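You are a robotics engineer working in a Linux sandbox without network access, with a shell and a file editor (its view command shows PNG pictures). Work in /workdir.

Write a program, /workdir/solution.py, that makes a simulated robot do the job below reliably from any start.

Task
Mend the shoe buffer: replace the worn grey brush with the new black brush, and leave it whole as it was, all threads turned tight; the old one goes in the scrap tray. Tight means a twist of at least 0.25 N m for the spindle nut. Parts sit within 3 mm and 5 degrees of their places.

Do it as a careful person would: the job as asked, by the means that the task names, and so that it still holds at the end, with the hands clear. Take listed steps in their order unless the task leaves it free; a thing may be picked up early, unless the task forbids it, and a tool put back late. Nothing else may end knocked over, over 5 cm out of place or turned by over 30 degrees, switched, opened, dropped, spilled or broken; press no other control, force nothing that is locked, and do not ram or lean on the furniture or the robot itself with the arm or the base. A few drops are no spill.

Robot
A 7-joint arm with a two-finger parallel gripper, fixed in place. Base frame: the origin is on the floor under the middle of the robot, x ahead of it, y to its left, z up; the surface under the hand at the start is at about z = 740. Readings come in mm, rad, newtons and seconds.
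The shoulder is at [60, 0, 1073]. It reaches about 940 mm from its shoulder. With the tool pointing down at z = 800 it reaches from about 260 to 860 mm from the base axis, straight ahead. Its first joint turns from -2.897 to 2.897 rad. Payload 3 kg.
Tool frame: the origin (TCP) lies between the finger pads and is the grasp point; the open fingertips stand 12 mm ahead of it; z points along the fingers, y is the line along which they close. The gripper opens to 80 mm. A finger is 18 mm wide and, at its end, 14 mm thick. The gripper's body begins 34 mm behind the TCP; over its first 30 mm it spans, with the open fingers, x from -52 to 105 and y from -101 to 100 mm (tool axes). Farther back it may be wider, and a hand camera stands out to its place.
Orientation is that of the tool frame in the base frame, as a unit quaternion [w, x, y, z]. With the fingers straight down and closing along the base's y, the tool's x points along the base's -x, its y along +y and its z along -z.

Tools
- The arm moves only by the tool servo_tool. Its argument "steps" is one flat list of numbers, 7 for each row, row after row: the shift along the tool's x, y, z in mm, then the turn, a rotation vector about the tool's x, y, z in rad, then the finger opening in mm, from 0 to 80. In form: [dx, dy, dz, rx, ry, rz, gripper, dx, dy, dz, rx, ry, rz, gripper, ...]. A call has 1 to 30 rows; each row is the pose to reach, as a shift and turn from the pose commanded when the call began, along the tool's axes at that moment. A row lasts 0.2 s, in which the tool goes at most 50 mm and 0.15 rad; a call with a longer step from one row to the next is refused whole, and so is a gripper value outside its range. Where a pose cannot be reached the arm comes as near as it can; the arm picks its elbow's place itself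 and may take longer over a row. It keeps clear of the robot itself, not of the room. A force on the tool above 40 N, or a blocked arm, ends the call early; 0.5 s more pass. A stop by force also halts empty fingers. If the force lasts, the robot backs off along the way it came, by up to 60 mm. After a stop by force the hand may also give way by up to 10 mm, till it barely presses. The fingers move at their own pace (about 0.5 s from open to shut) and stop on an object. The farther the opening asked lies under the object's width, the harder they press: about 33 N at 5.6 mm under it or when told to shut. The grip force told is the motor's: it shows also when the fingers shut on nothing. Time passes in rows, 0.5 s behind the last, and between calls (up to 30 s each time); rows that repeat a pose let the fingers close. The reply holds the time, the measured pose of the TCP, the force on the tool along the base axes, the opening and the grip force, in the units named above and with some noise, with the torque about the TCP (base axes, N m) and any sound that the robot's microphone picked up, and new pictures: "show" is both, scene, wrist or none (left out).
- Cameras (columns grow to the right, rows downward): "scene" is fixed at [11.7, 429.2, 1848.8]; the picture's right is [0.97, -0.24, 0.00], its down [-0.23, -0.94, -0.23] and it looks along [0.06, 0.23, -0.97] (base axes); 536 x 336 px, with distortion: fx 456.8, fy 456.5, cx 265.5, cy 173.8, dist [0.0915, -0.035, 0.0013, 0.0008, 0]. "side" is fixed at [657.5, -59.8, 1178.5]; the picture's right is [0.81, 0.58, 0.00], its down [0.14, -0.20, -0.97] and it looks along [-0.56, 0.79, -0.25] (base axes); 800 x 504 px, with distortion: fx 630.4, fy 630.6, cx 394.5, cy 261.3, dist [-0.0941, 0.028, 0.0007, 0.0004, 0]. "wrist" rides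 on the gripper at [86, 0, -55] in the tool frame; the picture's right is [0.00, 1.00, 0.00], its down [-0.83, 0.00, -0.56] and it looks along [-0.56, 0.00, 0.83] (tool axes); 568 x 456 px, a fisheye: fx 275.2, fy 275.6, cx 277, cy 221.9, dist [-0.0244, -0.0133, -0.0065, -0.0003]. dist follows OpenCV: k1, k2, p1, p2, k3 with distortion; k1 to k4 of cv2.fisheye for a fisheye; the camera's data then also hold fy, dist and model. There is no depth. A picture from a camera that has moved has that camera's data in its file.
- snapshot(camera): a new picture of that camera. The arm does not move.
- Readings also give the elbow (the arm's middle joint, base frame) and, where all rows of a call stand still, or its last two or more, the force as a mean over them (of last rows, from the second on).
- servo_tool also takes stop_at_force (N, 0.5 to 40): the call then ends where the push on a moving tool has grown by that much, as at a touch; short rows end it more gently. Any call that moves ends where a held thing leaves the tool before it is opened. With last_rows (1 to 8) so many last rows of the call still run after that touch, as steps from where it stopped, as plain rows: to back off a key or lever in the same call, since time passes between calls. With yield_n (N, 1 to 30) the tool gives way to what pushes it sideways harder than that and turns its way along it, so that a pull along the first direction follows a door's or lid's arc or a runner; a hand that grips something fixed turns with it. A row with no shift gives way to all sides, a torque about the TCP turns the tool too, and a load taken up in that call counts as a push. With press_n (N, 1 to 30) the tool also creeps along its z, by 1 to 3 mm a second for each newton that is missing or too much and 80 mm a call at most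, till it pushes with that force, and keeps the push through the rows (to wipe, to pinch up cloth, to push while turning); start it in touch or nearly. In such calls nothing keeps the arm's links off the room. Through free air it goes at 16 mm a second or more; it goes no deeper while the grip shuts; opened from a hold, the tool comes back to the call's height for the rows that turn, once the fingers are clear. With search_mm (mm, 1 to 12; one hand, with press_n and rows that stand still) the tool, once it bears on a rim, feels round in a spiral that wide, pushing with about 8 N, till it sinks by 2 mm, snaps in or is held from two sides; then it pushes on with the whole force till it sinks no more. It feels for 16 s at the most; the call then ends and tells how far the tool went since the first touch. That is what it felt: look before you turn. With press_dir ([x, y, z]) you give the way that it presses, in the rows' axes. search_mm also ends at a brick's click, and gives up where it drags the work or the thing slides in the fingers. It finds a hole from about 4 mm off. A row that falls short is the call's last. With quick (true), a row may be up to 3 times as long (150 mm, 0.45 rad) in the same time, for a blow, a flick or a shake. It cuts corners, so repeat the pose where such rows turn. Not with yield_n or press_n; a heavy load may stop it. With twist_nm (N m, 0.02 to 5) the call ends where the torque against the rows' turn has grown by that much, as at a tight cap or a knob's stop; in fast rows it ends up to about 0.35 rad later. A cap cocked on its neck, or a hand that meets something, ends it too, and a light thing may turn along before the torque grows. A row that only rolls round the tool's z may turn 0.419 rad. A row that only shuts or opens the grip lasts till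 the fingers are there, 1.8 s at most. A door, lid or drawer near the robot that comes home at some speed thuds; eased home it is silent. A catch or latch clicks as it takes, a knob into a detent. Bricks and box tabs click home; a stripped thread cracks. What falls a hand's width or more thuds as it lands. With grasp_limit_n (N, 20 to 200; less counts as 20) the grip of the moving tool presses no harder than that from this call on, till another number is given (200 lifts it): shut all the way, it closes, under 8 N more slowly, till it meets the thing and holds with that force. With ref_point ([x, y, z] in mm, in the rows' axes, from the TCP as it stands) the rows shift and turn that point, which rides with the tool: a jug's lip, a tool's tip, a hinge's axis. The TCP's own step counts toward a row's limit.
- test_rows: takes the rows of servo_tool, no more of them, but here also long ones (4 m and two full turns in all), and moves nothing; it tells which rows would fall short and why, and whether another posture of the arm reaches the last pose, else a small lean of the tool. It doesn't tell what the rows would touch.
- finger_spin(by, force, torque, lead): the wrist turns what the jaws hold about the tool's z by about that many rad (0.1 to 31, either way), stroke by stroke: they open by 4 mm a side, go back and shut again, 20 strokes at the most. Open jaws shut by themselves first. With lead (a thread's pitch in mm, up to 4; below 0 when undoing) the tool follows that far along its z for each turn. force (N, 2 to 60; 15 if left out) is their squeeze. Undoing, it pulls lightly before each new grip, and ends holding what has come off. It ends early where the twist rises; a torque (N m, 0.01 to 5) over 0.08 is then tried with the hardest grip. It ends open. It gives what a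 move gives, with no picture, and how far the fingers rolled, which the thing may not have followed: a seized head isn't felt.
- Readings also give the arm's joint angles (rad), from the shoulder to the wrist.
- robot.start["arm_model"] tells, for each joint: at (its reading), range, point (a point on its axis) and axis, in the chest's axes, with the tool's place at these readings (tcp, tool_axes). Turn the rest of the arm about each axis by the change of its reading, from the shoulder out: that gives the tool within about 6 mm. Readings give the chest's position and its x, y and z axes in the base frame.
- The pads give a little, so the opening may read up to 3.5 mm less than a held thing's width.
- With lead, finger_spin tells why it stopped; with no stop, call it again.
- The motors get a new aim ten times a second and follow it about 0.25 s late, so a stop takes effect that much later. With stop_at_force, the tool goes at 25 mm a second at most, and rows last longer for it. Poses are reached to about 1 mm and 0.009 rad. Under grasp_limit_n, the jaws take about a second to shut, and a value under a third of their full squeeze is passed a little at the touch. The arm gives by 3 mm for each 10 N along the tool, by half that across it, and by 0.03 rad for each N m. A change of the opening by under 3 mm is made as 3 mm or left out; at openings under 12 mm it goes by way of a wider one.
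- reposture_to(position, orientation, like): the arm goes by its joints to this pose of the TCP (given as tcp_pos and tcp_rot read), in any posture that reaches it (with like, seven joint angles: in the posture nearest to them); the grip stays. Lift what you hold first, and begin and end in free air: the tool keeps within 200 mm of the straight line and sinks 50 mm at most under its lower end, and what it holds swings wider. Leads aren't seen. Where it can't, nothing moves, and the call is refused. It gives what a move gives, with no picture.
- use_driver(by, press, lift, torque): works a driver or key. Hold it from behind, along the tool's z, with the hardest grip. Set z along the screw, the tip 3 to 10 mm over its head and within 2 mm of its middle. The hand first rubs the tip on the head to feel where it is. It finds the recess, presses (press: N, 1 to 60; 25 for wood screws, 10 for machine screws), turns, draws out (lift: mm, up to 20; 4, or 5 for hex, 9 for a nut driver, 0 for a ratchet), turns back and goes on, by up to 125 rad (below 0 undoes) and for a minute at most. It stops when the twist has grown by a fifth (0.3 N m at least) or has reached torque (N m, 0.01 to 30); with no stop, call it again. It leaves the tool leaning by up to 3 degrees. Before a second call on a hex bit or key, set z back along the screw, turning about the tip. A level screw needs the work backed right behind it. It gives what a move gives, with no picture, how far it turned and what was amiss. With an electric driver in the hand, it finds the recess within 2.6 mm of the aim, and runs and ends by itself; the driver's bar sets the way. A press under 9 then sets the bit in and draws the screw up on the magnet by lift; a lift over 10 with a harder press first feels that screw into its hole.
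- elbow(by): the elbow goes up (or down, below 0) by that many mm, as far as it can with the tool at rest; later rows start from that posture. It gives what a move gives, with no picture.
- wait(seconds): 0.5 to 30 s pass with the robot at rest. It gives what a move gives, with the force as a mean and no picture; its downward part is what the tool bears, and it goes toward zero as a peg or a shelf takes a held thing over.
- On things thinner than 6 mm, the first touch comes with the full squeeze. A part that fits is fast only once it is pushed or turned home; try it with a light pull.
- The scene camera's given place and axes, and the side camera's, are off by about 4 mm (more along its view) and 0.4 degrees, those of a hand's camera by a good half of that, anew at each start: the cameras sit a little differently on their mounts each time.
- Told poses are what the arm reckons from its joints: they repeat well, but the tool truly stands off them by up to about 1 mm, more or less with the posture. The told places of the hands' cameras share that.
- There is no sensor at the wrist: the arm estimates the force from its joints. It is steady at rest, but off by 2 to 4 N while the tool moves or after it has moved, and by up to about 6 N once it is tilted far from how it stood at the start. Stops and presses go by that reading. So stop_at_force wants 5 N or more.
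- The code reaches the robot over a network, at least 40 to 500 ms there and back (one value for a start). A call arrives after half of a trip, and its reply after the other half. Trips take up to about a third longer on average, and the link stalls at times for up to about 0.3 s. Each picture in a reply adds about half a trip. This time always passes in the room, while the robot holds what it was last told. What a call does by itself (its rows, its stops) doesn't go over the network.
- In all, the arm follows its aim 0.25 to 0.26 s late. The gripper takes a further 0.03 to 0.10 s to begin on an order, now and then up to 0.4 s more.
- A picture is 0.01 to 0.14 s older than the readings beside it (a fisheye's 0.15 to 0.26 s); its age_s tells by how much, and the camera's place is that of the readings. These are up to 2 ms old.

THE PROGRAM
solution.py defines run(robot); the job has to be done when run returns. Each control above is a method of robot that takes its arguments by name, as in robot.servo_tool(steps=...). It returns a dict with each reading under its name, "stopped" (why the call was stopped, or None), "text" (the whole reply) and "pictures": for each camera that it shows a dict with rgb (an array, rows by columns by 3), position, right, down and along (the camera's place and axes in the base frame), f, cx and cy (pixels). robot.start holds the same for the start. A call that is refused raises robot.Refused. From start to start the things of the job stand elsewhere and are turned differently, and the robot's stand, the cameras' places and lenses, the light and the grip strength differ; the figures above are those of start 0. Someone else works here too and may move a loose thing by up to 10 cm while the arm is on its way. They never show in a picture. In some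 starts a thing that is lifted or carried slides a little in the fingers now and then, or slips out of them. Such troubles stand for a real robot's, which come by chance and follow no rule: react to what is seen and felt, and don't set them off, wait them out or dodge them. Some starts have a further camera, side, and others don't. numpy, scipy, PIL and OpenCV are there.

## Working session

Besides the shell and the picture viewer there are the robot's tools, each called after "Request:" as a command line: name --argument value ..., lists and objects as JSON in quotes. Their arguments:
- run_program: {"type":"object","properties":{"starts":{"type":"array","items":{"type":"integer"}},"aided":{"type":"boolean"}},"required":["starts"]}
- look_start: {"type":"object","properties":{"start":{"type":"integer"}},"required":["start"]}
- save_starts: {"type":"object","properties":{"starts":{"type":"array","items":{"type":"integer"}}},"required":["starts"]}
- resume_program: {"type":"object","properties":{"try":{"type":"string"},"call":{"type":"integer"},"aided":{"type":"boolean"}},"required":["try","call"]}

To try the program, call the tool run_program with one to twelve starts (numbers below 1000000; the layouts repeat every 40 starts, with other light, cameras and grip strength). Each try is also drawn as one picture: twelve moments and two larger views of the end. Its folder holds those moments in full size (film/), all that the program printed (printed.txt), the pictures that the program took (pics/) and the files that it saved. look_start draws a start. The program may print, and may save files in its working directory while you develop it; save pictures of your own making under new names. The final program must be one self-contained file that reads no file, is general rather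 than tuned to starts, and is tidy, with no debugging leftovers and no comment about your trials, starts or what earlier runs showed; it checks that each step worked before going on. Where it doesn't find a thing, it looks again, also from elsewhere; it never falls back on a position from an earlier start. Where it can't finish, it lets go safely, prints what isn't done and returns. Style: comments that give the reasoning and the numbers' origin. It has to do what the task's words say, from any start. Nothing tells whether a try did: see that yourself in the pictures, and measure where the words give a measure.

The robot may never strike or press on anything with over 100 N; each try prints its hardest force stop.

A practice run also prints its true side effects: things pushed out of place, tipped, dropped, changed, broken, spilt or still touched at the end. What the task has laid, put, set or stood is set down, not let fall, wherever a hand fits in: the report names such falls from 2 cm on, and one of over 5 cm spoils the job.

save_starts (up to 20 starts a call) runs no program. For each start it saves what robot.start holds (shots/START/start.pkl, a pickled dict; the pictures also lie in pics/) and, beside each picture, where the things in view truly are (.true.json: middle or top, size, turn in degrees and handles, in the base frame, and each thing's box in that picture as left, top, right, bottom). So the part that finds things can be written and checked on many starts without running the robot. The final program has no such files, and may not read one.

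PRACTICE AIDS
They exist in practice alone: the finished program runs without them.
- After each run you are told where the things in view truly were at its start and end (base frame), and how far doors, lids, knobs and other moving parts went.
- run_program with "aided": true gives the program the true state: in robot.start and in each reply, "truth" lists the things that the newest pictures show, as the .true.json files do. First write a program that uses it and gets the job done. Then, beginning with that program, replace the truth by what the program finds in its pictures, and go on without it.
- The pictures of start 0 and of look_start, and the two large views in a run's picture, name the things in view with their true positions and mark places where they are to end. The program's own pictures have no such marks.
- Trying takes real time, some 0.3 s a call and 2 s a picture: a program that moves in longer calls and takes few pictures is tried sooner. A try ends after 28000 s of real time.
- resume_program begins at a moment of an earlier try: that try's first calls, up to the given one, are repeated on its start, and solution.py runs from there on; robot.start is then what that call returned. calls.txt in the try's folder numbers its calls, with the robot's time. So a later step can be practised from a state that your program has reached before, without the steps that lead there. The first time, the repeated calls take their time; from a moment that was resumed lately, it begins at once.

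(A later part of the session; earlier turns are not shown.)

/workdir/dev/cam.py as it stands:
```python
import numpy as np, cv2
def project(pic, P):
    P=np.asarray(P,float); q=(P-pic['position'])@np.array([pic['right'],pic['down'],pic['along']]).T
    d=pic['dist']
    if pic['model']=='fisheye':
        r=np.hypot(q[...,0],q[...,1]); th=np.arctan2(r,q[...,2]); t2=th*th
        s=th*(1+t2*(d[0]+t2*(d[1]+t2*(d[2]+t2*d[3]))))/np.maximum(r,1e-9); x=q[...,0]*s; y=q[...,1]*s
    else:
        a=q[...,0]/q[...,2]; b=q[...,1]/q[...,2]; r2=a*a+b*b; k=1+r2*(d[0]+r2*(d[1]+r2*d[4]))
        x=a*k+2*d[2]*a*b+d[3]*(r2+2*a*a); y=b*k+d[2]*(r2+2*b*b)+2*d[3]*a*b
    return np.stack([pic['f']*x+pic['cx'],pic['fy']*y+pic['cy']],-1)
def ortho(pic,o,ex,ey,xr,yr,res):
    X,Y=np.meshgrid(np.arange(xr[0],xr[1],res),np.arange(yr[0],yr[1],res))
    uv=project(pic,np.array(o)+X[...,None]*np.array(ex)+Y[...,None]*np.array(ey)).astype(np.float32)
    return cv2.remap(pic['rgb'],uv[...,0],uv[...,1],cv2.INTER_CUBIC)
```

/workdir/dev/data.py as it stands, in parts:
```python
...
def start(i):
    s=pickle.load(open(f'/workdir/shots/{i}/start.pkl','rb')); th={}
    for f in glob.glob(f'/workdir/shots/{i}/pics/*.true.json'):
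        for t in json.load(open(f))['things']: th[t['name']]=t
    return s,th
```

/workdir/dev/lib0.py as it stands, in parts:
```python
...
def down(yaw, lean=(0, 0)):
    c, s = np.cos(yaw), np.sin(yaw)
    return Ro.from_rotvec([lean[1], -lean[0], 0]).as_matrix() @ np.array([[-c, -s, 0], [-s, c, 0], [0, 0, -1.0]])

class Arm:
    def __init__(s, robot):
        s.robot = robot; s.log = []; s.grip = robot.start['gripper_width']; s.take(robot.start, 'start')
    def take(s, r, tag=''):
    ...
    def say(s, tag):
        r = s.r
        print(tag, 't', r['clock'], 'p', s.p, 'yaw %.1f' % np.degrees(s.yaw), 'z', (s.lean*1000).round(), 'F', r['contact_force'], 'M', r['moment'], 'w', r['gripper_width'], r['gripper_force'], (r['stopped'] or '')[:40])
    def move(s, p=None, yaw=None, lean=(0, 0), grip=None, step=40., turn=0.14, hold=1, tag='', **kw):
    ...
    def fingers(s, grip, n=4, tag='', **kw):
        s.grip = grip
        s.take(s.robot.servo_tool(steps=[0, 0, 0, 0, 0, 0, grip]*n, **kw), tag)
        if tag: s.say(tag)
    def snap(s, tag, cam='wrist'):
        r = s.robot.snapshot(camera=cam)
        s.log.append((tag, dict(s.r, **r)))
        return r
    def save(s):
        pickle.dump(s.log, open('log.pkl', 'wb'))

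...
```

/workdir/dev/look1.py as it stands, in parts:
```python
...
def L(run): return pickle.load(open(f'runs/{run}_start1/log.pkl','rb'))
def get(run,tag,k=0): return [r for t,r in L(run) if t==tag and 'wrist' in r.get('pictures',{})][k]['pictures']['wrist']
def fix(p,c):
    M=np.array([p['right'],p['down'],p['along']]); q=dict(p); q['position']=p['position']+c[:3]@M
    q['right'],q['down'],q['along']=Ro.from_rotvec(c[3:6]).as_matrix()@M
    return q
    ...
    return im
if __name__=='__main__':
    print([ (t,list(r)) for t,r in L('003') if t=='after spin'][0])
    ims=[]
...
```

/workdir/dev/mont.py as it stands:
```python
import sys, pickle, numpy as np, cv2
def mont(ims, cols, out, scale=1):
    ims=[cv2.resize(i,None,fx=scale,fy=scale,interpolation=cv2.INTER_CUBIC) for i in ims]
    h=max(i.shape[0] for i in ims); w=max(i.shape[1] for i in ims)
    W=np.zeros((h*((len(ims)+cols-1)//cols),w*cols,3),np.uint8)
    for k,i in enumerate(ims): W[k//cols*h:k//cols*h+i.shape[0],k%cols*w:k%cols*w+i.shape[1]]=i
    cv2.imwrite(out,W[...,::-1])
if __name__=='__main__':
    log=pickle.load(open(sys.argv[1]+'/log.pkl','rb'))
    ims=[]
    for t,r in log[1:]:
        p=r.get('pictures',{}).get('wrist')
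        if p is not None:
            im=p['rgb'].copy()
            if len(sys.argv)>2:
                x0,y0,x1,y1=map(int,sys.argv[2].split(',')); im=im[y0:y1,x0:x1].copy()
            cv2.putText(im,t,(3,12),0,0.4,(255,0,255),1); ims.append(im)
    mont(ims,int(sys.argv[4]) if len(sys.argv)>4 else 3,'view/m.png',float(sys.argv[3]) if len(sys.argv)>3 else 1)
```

View /workdir/view/m.png

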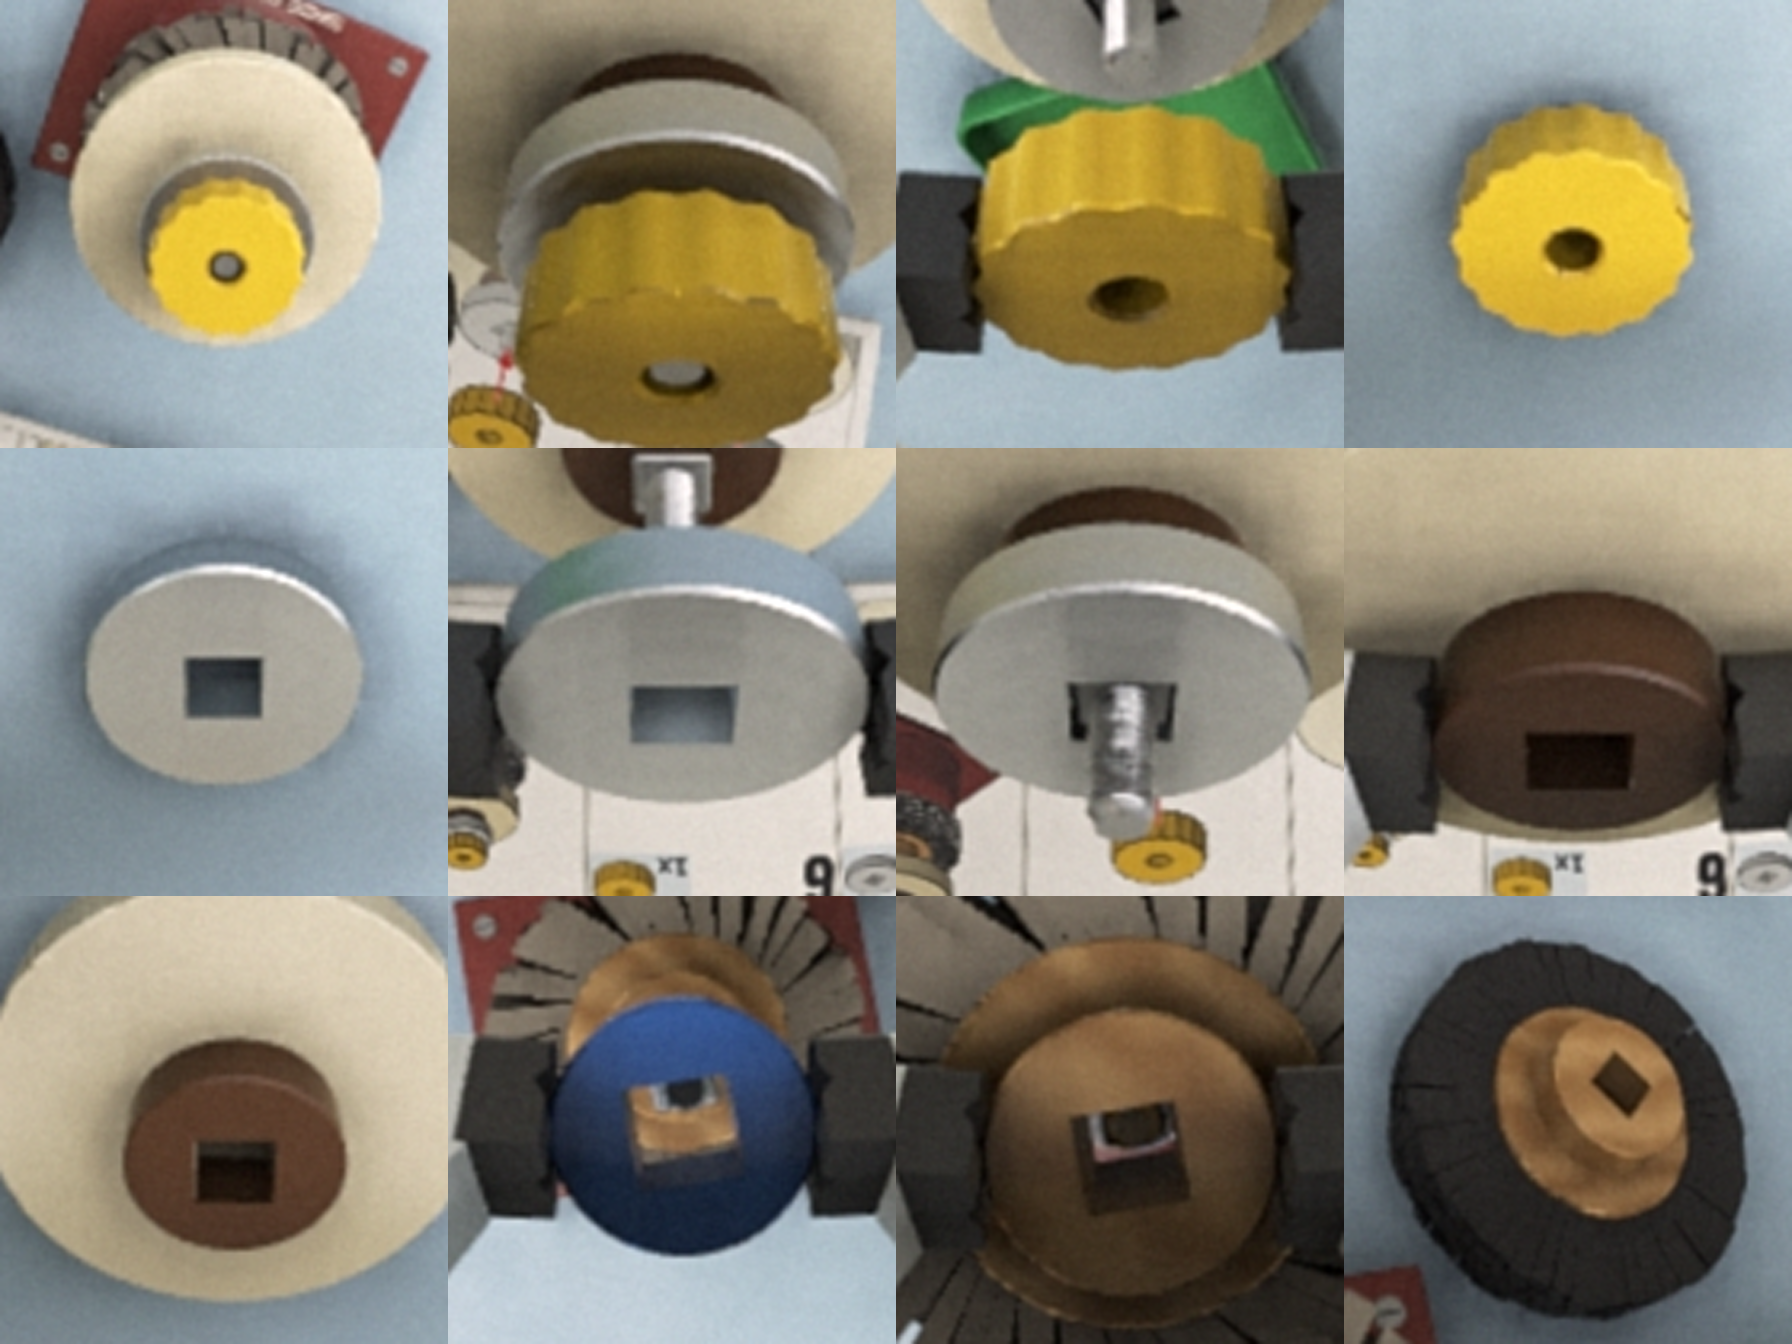

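```bash
mkdir -p /workdir/src; cd /workdir; cat > src/a_shapes.py <<'EOF'
"""Mends the shoe buffer: takes the stack off its spindle, scraps the worn brush, builds the stack up again.

Lengths are in mm and angles in rad. A pose is a 4 x 4 matrix in the base frame unless its name says otherwise.
A thing's own frame lies in the middle of its foot, with z up.
"""
from dataclasses import dataclass

import cv2
import numpy as np
from numpy.linalg import inv, norm
from scipy.spatial.transform import Rotation

TABLE = 740.0
QUARTER = np.pi / 2


class Trouble(Exception):
    """A step cannot be finished."""


# ---------------------------------------------------------------- poses

def frame(place=(0, 0, 0), turn=(0, 0, 0)):
    pose = np.eye(4)
    pose[:3, :3] = Rotation.from_rotvec(turn).as_matrix()
    pose[:3, 3] = place
    return pose


def standing(xy, z, yaw=0.0):
    return frame((xy[0], xy[1], z), (0, 0, yaw))


def raised(pose, by):
    return frame((0, 0, by)) @ pose


def apply(pose, points):
    """Points through one pose, or through a stack of poses."""
    return points @ np.swapaxes(pose[..., :3, :3], -1, -2) + pose[..., None, :3, 3]


def yaw_of(pose):
    return np.arctan2(pose[1, 0] - pose[0, 1], pose[0, 0] + pose[1, 1])


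def lean_of(pose):
    return np.arccos(np.clip(pose[2, 2], -1, 1))


def wrap(angle, period=2 * np.pi):
    return (angle + period / 2) % period - period / 2


def grid(*axes):
    return np.stack(np.meshgrid(*axes, indexing='ij'), -1).reshape(-1, len(axes))


def span(half, step):
    return np.arange(-half, half + step / 2, step)


# ---------------------------------------------------------------- shapes

@dataclass(frozen=True)
class Solid:
    """An upright cylinder (half: its radius) or box (half: its two half widths) from low to high."""
    half: tuple
    low: float
    high: float
    rims: str = ''      # the rims that show as clean edges in a picture: 't'op, 'b'ottom

    def distance(self, points):
        if len(self.half) == 1:
            out = np.hypot(points[..., 0], points[..., 1]) - self.half[0]
        else:
            beyond = np.abs(points[..., :2]) - self.half
            out = norm(np.maximum(beyond, 0), axis=-1) + np.minimum(beyond.max(-1), 0)
        over = np.maximum(points[..., 2] - self.high, self.low - points[..., 2])
        return np.hypot(np.maximum(out, 0), np.maximum(over, 0)) + np.minimum(np.maximum(out, over), 0)

    def hides(self, points, eye, skin=0.15):
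        """Whether the solid, less a thin skin so that its own rims stay visible, is between points and eye."""
        ray = eye - points + 1e-9
        ends = [(np.array([[self.low + skin], [self.high - skin]]) - points[:, 2]) / ray[:, 2]]
        sides = np.array([[-1], [1]])
        if len(self.half) == 1:
            a, b = (ray[:, :2] ** 2).sum(1), (ray[:, :2] * points[:, :2]).sum(1)
            c = (points[:, :2] ** 2).sum(1) - (self.half[0] - skin) ** 2
            ends.append((sides * np.sqrt(np.maximum(b * b - a * c, 0)) - b) / a)
        else:
            ends += [(sides * (self.half[k] - skin) - points[:, k]) / ray[:, k] for k in (0, 1)]
        ends = np.sort(ends, axis=1)
        return np.maximum(ends[:, 0].max(0), 0) < np.minimum(ends[:, 1].min(0), 1)


def loop(half, z):
    """Points round a level circle or rectangle, and the direction of the line at each."""
    if len(half) == 1:
        angle = np.linspace(0, 2 * np.pi, 64 if half[0] > 10 else 24, endpoint=False)
        along = np.c_[-np.sin(angle), np.cos(angle)]
        flat = half[0] * np.c_[np.cos(angle), np.sin(angle)]
    else:
        out = np.repeat([[1, 0], [0, 1], [-1, 0], [0, -1]], 12, axis=0)
        along = np.c_[-out[:, 1], out[:, 0]]
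        # The corners are left out: they are rounded or blurred.
        flat = (out + along * np.tile(np.linspace(-0.78, 0.78, 12), 4)[:, None]) * half
    return np.c_[flat, np.full(len(flat), z)], np.c_[along, np.zeros(len(flat))]


@dataclass(eq=False)
class Thing:
    name: str
    solids: tuple
    rings: tuple = ()       # its look from above: (colour, inner radius, outer radius, height)
    hole: tuple = ()        # half size of the hole in its top
    seat: float = 0.0       # height of its foot on the spindle
    tilt: float = 0.0       # lean of the hand that can take it along the spindle
    grip_height: float = 0.0
    width: float = 0.0      # what the gripper reads when holding it
    pose: np.ndarray = None

    @property
    def height(self):
        return max(solid.high for solid in self.solids)

    @property
    def radius(self):
        return max(norm(solid.half) for solid in self.solids)

    def outline(self, eye):
        """The points of its edges that are seen from the eye (in its frame), and the edges' directions."""
        loops = [loop(solid.half, solid.high if rim == 't' else solid.low)
                 for solid in self.solids for rim in solid.rims]
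        if self.hole:
            loops.append(loop(self.hole, self.height))
        points, along = (np.concatenate(part) for part in zip(*loops))
        seen = ~np.any([solid.hides(points, eye) for solid in self.solids], axis=0)
        return points[seen], along[seen]

    def distance(self, points):
        local = apply(inv(self.pose), points)
        return np.min([solid.distance(local) for solid in self.solids], axis=0)


EOF
cat > src/b_vision.py <<'EOF'
# ---------------------------------------------------------------- pictures

# Colours as ranges of log G, log R/G and log B/G, each less the table's in the same picture: that takes
# out exposure and colour cast. The brightness ranges are wide since the hand shades what it comes near.
COLOURS = {
    'table': ((-0.9, 0.45), (-0.07, 0.06), (-0.06, 0.07)),
    'yellow': ((-1.1, 0.5), (0.05, 0.6), (-3.0, -0.65)),
    'cream': ((-0.7, 0.5), (0.07, 0.3), (-0.5, -0.13)),
    'steel': ((-0.9, 0.5), (0.06, 0.25), (-0.25, -0.04)),
    'white': ((-0.4, 0.5), (0.06, 0.25), (-0.22, -0.03)),
    'brown': ((-2.2, -0.5), (0.35, 1.0), (-0.6, -0.05)),
    'blue': ((-2.0, -0.2), (-1.5, -0.25), (0.22, 1.2)),
    'orange': ((-1.4, 0.1), (0.25, 0.75), (-1.0, -0.28)),
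    'black': ((-3.0, -0.95), (-0.1, 0.35), (-0.3, 0.15)),
    'grey': ((-1.3, -0.05), (0.1, 0.35), (-0.35, -0.06)),
    'red': ((-2.2, -0.5), (0.5, 1.5), (-0.25, 0.2)),
    'green': ((-1.2, 0.3), (-1.5, -0.25), (-1.2, -0.28)),
}
COLOUR_BLUR = np.array([0.08, 0.015, 0.015])


def camera_pose(shot):
    pose = np.eye(4)
    pose[:3] = np.c_[shot['right'], shot['down'], shot['along'], shot['position']]
    return pose


def corners(x, y, z):
    return grid(x, y, z).astype(float)


def sample(image, pixels):
    flat = pixels.reshape(-1, pixels.shape[-2], 2).astype(np.float32)
    values = cv2.remap(image, flat, None, cv2.INTER_LINEAR, borderMode=cv2.BORDER_CONSTANT)
    return values.reshape(pixels.shape[:-1] + image.shape[2:])


class Picture:
    def __init__(self, shot, mount=np.eye(4), tool=None, opening=80.0):
        """mount: how the camera truly sits in its told frame. tool: the hand's pose, for a wrist picture."""
        self.lens, self.tool = shot, tool
        self.pose = camera_pose(shot) @ mount
        self.rgb = cv2.GaussianBlur(shot['rgb'].astype(np.float32), (0, 0), 0.6)
        self.usable = np.ones(self.rgb.shape[:2], np.float32)
        if tool is not None:
            self._mask_hand(opening)
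        self.tint = None

    def _mask_hand(self, opening):
        """Leaves out the fisheye's dark corners, the gripper's body and the fingers."""
        rows, columns = np.indices(self.usable.shape)
        self.usable[np.hypot(columns - self.lens['cx'], rows - self.lens['cy']) > 1.01 * self.lens['f']] = 0
        body = self.project(apply(self.tool, corners([23], span(130, 10), [-33])))
        shapes = [np.r_[body, body[::-1] + (0, 500)]]
        for side in (-1, 1):
            for box in (corners((-10, 10), side * (opening / 2 + np.array([-0.5, 16])), (-10, 13)),
                        corners((-13, 13), side * (opening / 2 + np.array([5, 30])), (-36, -8))):
                shapes.append(cv2.convexHull(self.project(apply(self.tool, box)).astype(np.float32)))
        for shape in shapes:
            cv2.fillPoly(self.usable, [shape.round().astype(np.int32)], 0)

    def pixels(self, points):
        """Pixels of points that are given in the camera's frame."""
        k = self.lens['dist']
        x, y, z = np.moveaxis(points, -1, 0)
        if self.lens['model'] == 'fisheye':
            off = np.hypot(x, y) + 1e-9
            angle = np.arctan2(off, z)
            scale = angle * np.polyval([*k[3::-1], 1], np.minimum(angle, 1.3) ** 2) / off
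            u, v = x * scale, y * scale
        else:
            x, y = x / np.maximum(z, 1), y / np.maximum(z, 1)
            r2 = np.minimum(x * x + y * y, 1)
            scale = np.polyval([k[4], k[1], k[0], 1], r2)
            u = x * scale + 2 * k[2] * x * y + k[3] * (r2 + 2 * x * x)
            v = y * scale + k[2] * (r2 + 2 * y * y) + 2 * k[3] * x * y
        return np.stack([self.lens['f'] * u + self.lens['cx'], self.lens['fy'] * v + self.lens['cy']], -1)

    def project(self, points):
        return self.pixels(apply(inv(self.pose), points))

    def likeness(self, colour):
        """For each pixel, 0 to 1: how well it has that colour."""
        if self.tint is None:
            level = np.log(self.rgb + 8)
            tint = level - level[..., 1:2]
            tint[..., 1], tint[..., 0] = tint[..., 0], level[..., 1]
            # The table is the largest pale blue area: take the bluer half of the bright, pale pixels.
            pale = tint[(self.usable > 0) & (tint[..., 0] > 4.6) & (np.abs(tint[..., 1:]).max(-1) < 0.35)]
            blueness = pale[:, 2] - pale[:, 1]
            self.tint = tint - np.median(pale[blueness > np.percentile(blueness, 85) - 0.08], axis=0)
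        low, high = np.array(COLOURS[colour]).T
        inside = np.minimum(self.tint - low, high - self.tint) / COLOUR_BLUR
        return np.clip(0.5 + inside / 4, 0, 1).prod(-1).astype(np.float32) * self.usable

    def normals(self, in_camera, points, along):
        """Pixels of outline points, and the unit vectors across the outline there."""
        at = self.pixels(apply(in_camera, points))
        step = self.pixels(apply(in_camera, points + along)) - at
        return at, step[..., ::-1] * (1, -1) / (norm(step, axis=-1, keepdims=True) + 1e-9)

    def contrast(self, at, across):
        """0 to 1: how clear a step in colour lies across these pixels. A step of 10 % counts half."""
        one, other = sample(self.rgb, at + across), sample(self.rgb, at - across)
        step = norm(one - other, axis=-1) / (norm(one + other, axis=-1) / 2 + 30)
        return step / (step + 0.1) * (sample(self.usable, at) > 0.99)

    def edges(self, in_camera, thing, reach):
        """Pairs the thing's outline with the nearest clear edges within reach (pixels)."""
        points, along = thing.outline(inv(in_camera)[:3, 3])
        at, across = self.normals(in_camera, points, along)
        offsets = span(reach + 1, 0.5)
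        line = at[:, None] + offsets[:, None] * across[:, None]
        aside = across[:, None, ::-1] * (1, -1)
        profile = sum(sample(self.rgb, line + k * aside) for k in (-1, 0, 1))
        slope = norm(profile[:, 2:] - profile[:, :-2], axis=-1)
        before, here, after = slope[:, :-2], slope[:, 1:-1], slope[:, 2:]
        merit = here * (here >= before) * (here > after) * np.exp(-(offsets[2:-2] / reach) ** 2)
        best = (np.arange(len(at)), merit.argmax(1))
        peak = 0.25 * (before - after)[best] / np.minimum((before - 2 * here + after)[best], -1e-6)
        found = at + (offsets[2:-2][best[1]] + np.clip(peak, -0.5, 0.5))[:, None] * across
        usable = sample(self.usable, at[None])[0] > 0.99
        weight = self.contrast(found[None], across[None])[0] * (merit[best] > 0)
        return points[usable], found[usable], across[usable], weight[usable]


def align(pictures, thing, chain, spread):
    """Fits numbers so that the thing's outline lies on the pictures' edges.

    chain(numbers) gives the thing's pose in each camera's frame; spread is how far each number is
    expected to be from zero. Returns the numbers and the share of the outline that lies on an edge.
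    """
    spread = np.array(spread, float)
    numbers = np.zeros(len(spread))
    for reach in (4, 3, 2, 1.5, 1.5):
        pairs = [picture.edges(pose, thing, reach) for picture, pose in zip(pictures, chain(numbers))]
        weight = np.concatenate([pair[3] for pair in pairs])

        def misses(values):
            return np.concatenate([((picture.pixels(apply(pose, points)) - found) * across).sum(1)
                                   for picture, pose, (points, found, across, _)
                                   in zip(pictures, chain(values), pairs)])

        for _ in range(3):
            miss = misses(numbers)
            slopes = np.array([misses(numbers + step) - miss for step in np.diag(spread * 1e-3)]).T * 1e3
            trust = weight / (1 + (miss / (0.3 * reach)) ** 2)      # far pairs are likely other edges
            numbers -= spread * np.linalg.solve(slopes.T * trust @ slopes + np.eye(len(spread)),
                                                slopes.T * trust @ miss + numbers / spread)
    on_edge = (np.abs(misses(numbers)) < 1.0) & (weight > 0.3)
    return numbers, on_edge.sum() / max(len(on_edge), 40)


def best_pose(pictures, thing, poses):
    """Of poses near each other, the one whose outline lies best on the pictures' edges."""
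    poses, merit = np.array(poses), 0
    for picture in pictures:
        in_camera = inv(picture.pose) @ poses
        outline = thing.outline(inv(in_camera[len(poses) // 2])[:3, 3])
        merit = merit + picture.contrast(*picture.normals(in_camera, *outline)).sum(1)
    return poses[merit.argmax()]


def best_yaw(pictures, thing, pose, period=QUARTER):
    return best_pose(pictures, thing, [pose @ frame(turn=(0, 0, a)) for a in span(period / 2, 0.025)])


def fit(picture, thing, pose, spread):
    """Refines a pose; spread is for the shifts along and the turns about the thing's own axes."""
    top = frame((0, 0, thing.height))

    def moved(numbers):
        return pose @ top @ frame(numbers[:3], numbers[3:]) @ inv(top)

    numbers, share = align([picture], thing, lambda numbers: [inv(picture.pose) @ moved(numbers)], spread)
    return moved(numbers), share


EOF
cat > dev/t1.py <<'EOF'
import sys; sys.path.insert(0,'dev')
exec(open('src/a_shapes.py').read()+open('src/b_vision.py').read())
from look1 import L
from mont import mont
np.set_printoptions(precision=2,suppress=True,linewidth=200)
def toolpose(r):
    T=np.eye(4); q=r['tcp_rot']; T[:3,:3]=Rotation.from_quat([*q[1:],q[0]]).as_matrix(); T[:3,3]=r['tcp_pos']; return T
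def pic(run,tag,k=0,mount=np.eye(4)):
    r=[r for t,r in L(run) if t==tag and 'wrist' in r.get('pictures',{})][k]
    return Picture(r['pictures']['wrist'],mount,toolpose(r),r['gripper_width'])
def draw(p,thing,pose,half=90,s=3):
    M=inv(p.pose)@pose
    pts,found,across,w=p.edges(M,thing,1.5); at=p.pixels(apply(M,pts))
    c=p.pixels(apply(M,np.array([[0,0,thing.height*0.7]])))[0]
    A=np.array([[s,0,(half-c[0])*s],[0,s,(half-c[1])*s]])
    im=p.lens['rgb'].astype(np.float32)*(0.6+0.4*p.usable[...,None])
    im=cv2.warpAffine(im.astype(np.uint8),A,(2*half*s,2*half*s),flags=cv2.INTER_CUBIC)
    for a,f,ww in zip(at,found,w):
        ok=norm(a-f)<1 and ww>.3
        cv2.circle(im,tuple(((a@A[:,:2].T+A[:,2])*16).round().astype(int)),20,(0,255,0) if ok else (255,0,255),-1,cv2.LINE_AA,4)
    return im
def resid(ps,thing,poses):
    out={}
    for p,pose in zip(ps,poses):
        M=inv(p.pose)@pose
        pts,found,across,w=p.edges(M,thing,2.5); at=p.pixels(apply(M,pts))
        rad=np.c_[pts[:,:2],0*pts[:,0]]; r=norm(rad,axis=1); rad/=r[:,None]
        g=((p.pixels(apply(M,pts+rad))-at)*across).sum(1); gz=((p.pixels(apply(M,pts+[0,0,1]))-at)*across).sum(1); d=((found-at)*across).sum(1)
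        for P,a,b,c,ww,rr in zip(pts,g,gz,d,w,r):
            if ww>.3: out.setdefault((round(P[2],1),'hole' if rr<9 else ('box' if rr>53 else round(rr,1)))+((('x' if abs(abs(P[0])-thing.solids[0].half[0])<.01 else 'y'),) if rr>53 else ()),[]).append((a,b,c))
    for k,v in sorted(out.items(),key=str):
        v=np.array(v); w=np.ones(len(v))
        for _ in range(6):
            x=np.linalg.solve(v[:,:2].T*w@v[:,:2]+np.diag([.1,3]),v[:,:2].T*w@v[:,2]); e=v[:,2]-v[:,:2]@x; w=1/(1+(e/.5)**2)
        print('   ',k,len(v),'dr,dz',x,'mad',np.median(abs(e)).round(2))
if __name__=='__main__':
    B=Thing('b',(Solid((67.5,55),0,5,'t'),Solid((47,),5,50),Solid((50,),62,86),Solid((43.7,),116,131.7,'tb'),Solid((18,),132,146),Solid((22.7,),146,155.7,'t'),Solid((18.4,),156,173.8,'t')),hole=(4.5,))
    ps=[pic('003',t) for t in ('over','over2','over3','at','after spin')]
    ims=[draw(p,B,standing((640,230),740,-QUARTER),140,2) for p in ps]
    mont(ims,3,'view/m.png')
EOF
python dev/t1.py
```

```text
(no output)
```

View /workdir/view/m.png

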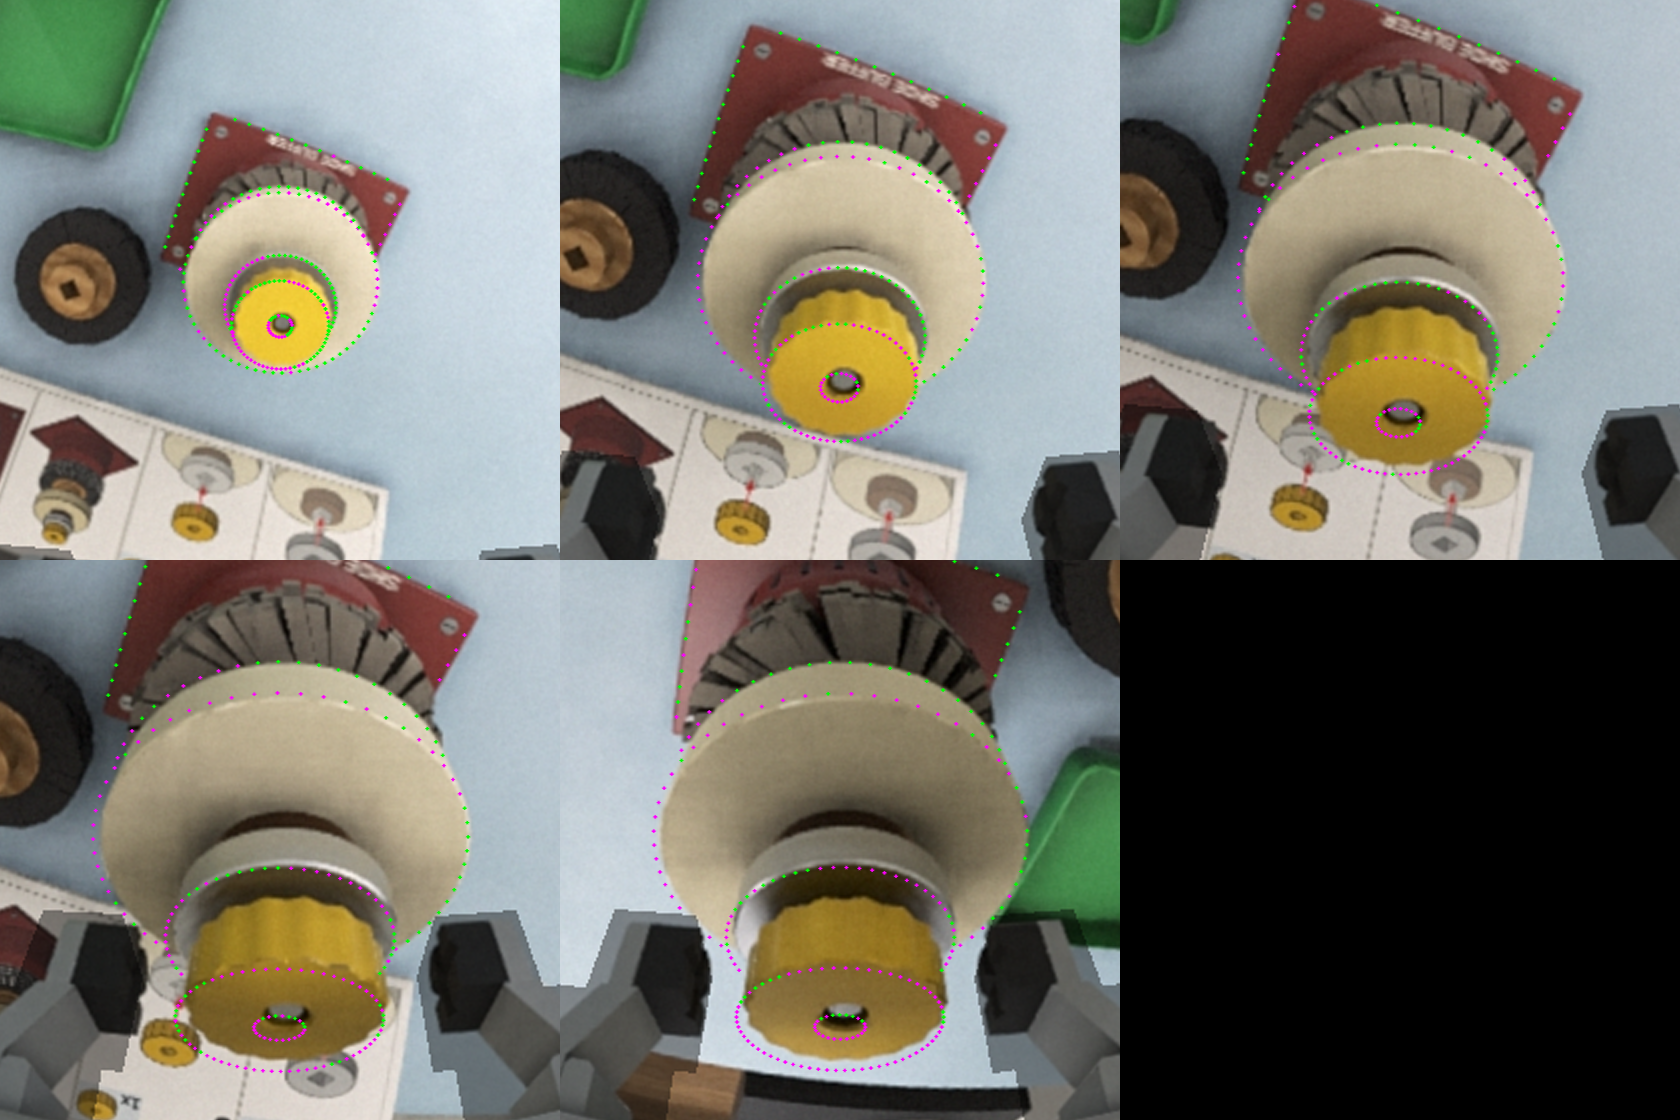

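```bash
cd /workdir; cat > dev/e9.py <<'EOF'
TH = np.radians(45)
def run(robot):
    a = Arm(robot); a.grip = 70
    T = {t['name']: t for t in robot.start['truth']}
    S = np.array(T['spindle nut']['centre'][:2]); az = np.arctan2(S[1], S[0]-60)
    try:
        a.move([*S, 1060], az, hold=3, tag='v', show='both')
        for d, z in ((-90, 990), (-90, 940), (0, 940), (90, 940), (180, 940), (180, 990)):
            a.move([*S, z], az+np.radians(d), hold=3, tag='v', show='wrist')
        psi = az-np.radians(35); u = np.array([np.cos(psi), np.sin(psi)])
        a.move([*S, 990], psi+np.pi, TH*u, hold=3, tag='v', show='wrist')
        a.move([*S, 935], psi+np.pi, TH*u, hold=3, tag='v', show='wrist')
        print(a.r['joint angles'], a.r['elbow'])
        a.move([*S, 1000], psi+np.pi, TH*u)
        H = np.array([60+480*np.cos(az), 480*np.sin(az), 1100])
        a.move(H, psi+np.pi, TH*u, tag='home'); print(a.r['joint angles'], a.r['elbow'])
        q = Ro.from_matrix(down(az)).as_quat()
        for like in ([az, -0.2, 0, 2.0, 0, 1.1, 0], [az-0.5, -0.2, 0.6, 2.0, 0, 1.1, 0]):
            try:
                r = a.take(robot.reposture_to(position=[float(v) for v in H], orientation=[float(v) for v in (q[3], *q[:3])], like=[float(v) for v in like]), 'rep'); a.say('rep'); print(like, r['text'])
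            except robot.Refused as e: print('refused', e)
        a.snap('scene', 'scene')
    finally:
        a.save()
EOF
cat dev/lib0.py dev/e9.py > solution.py
```

```text
(no output)
```

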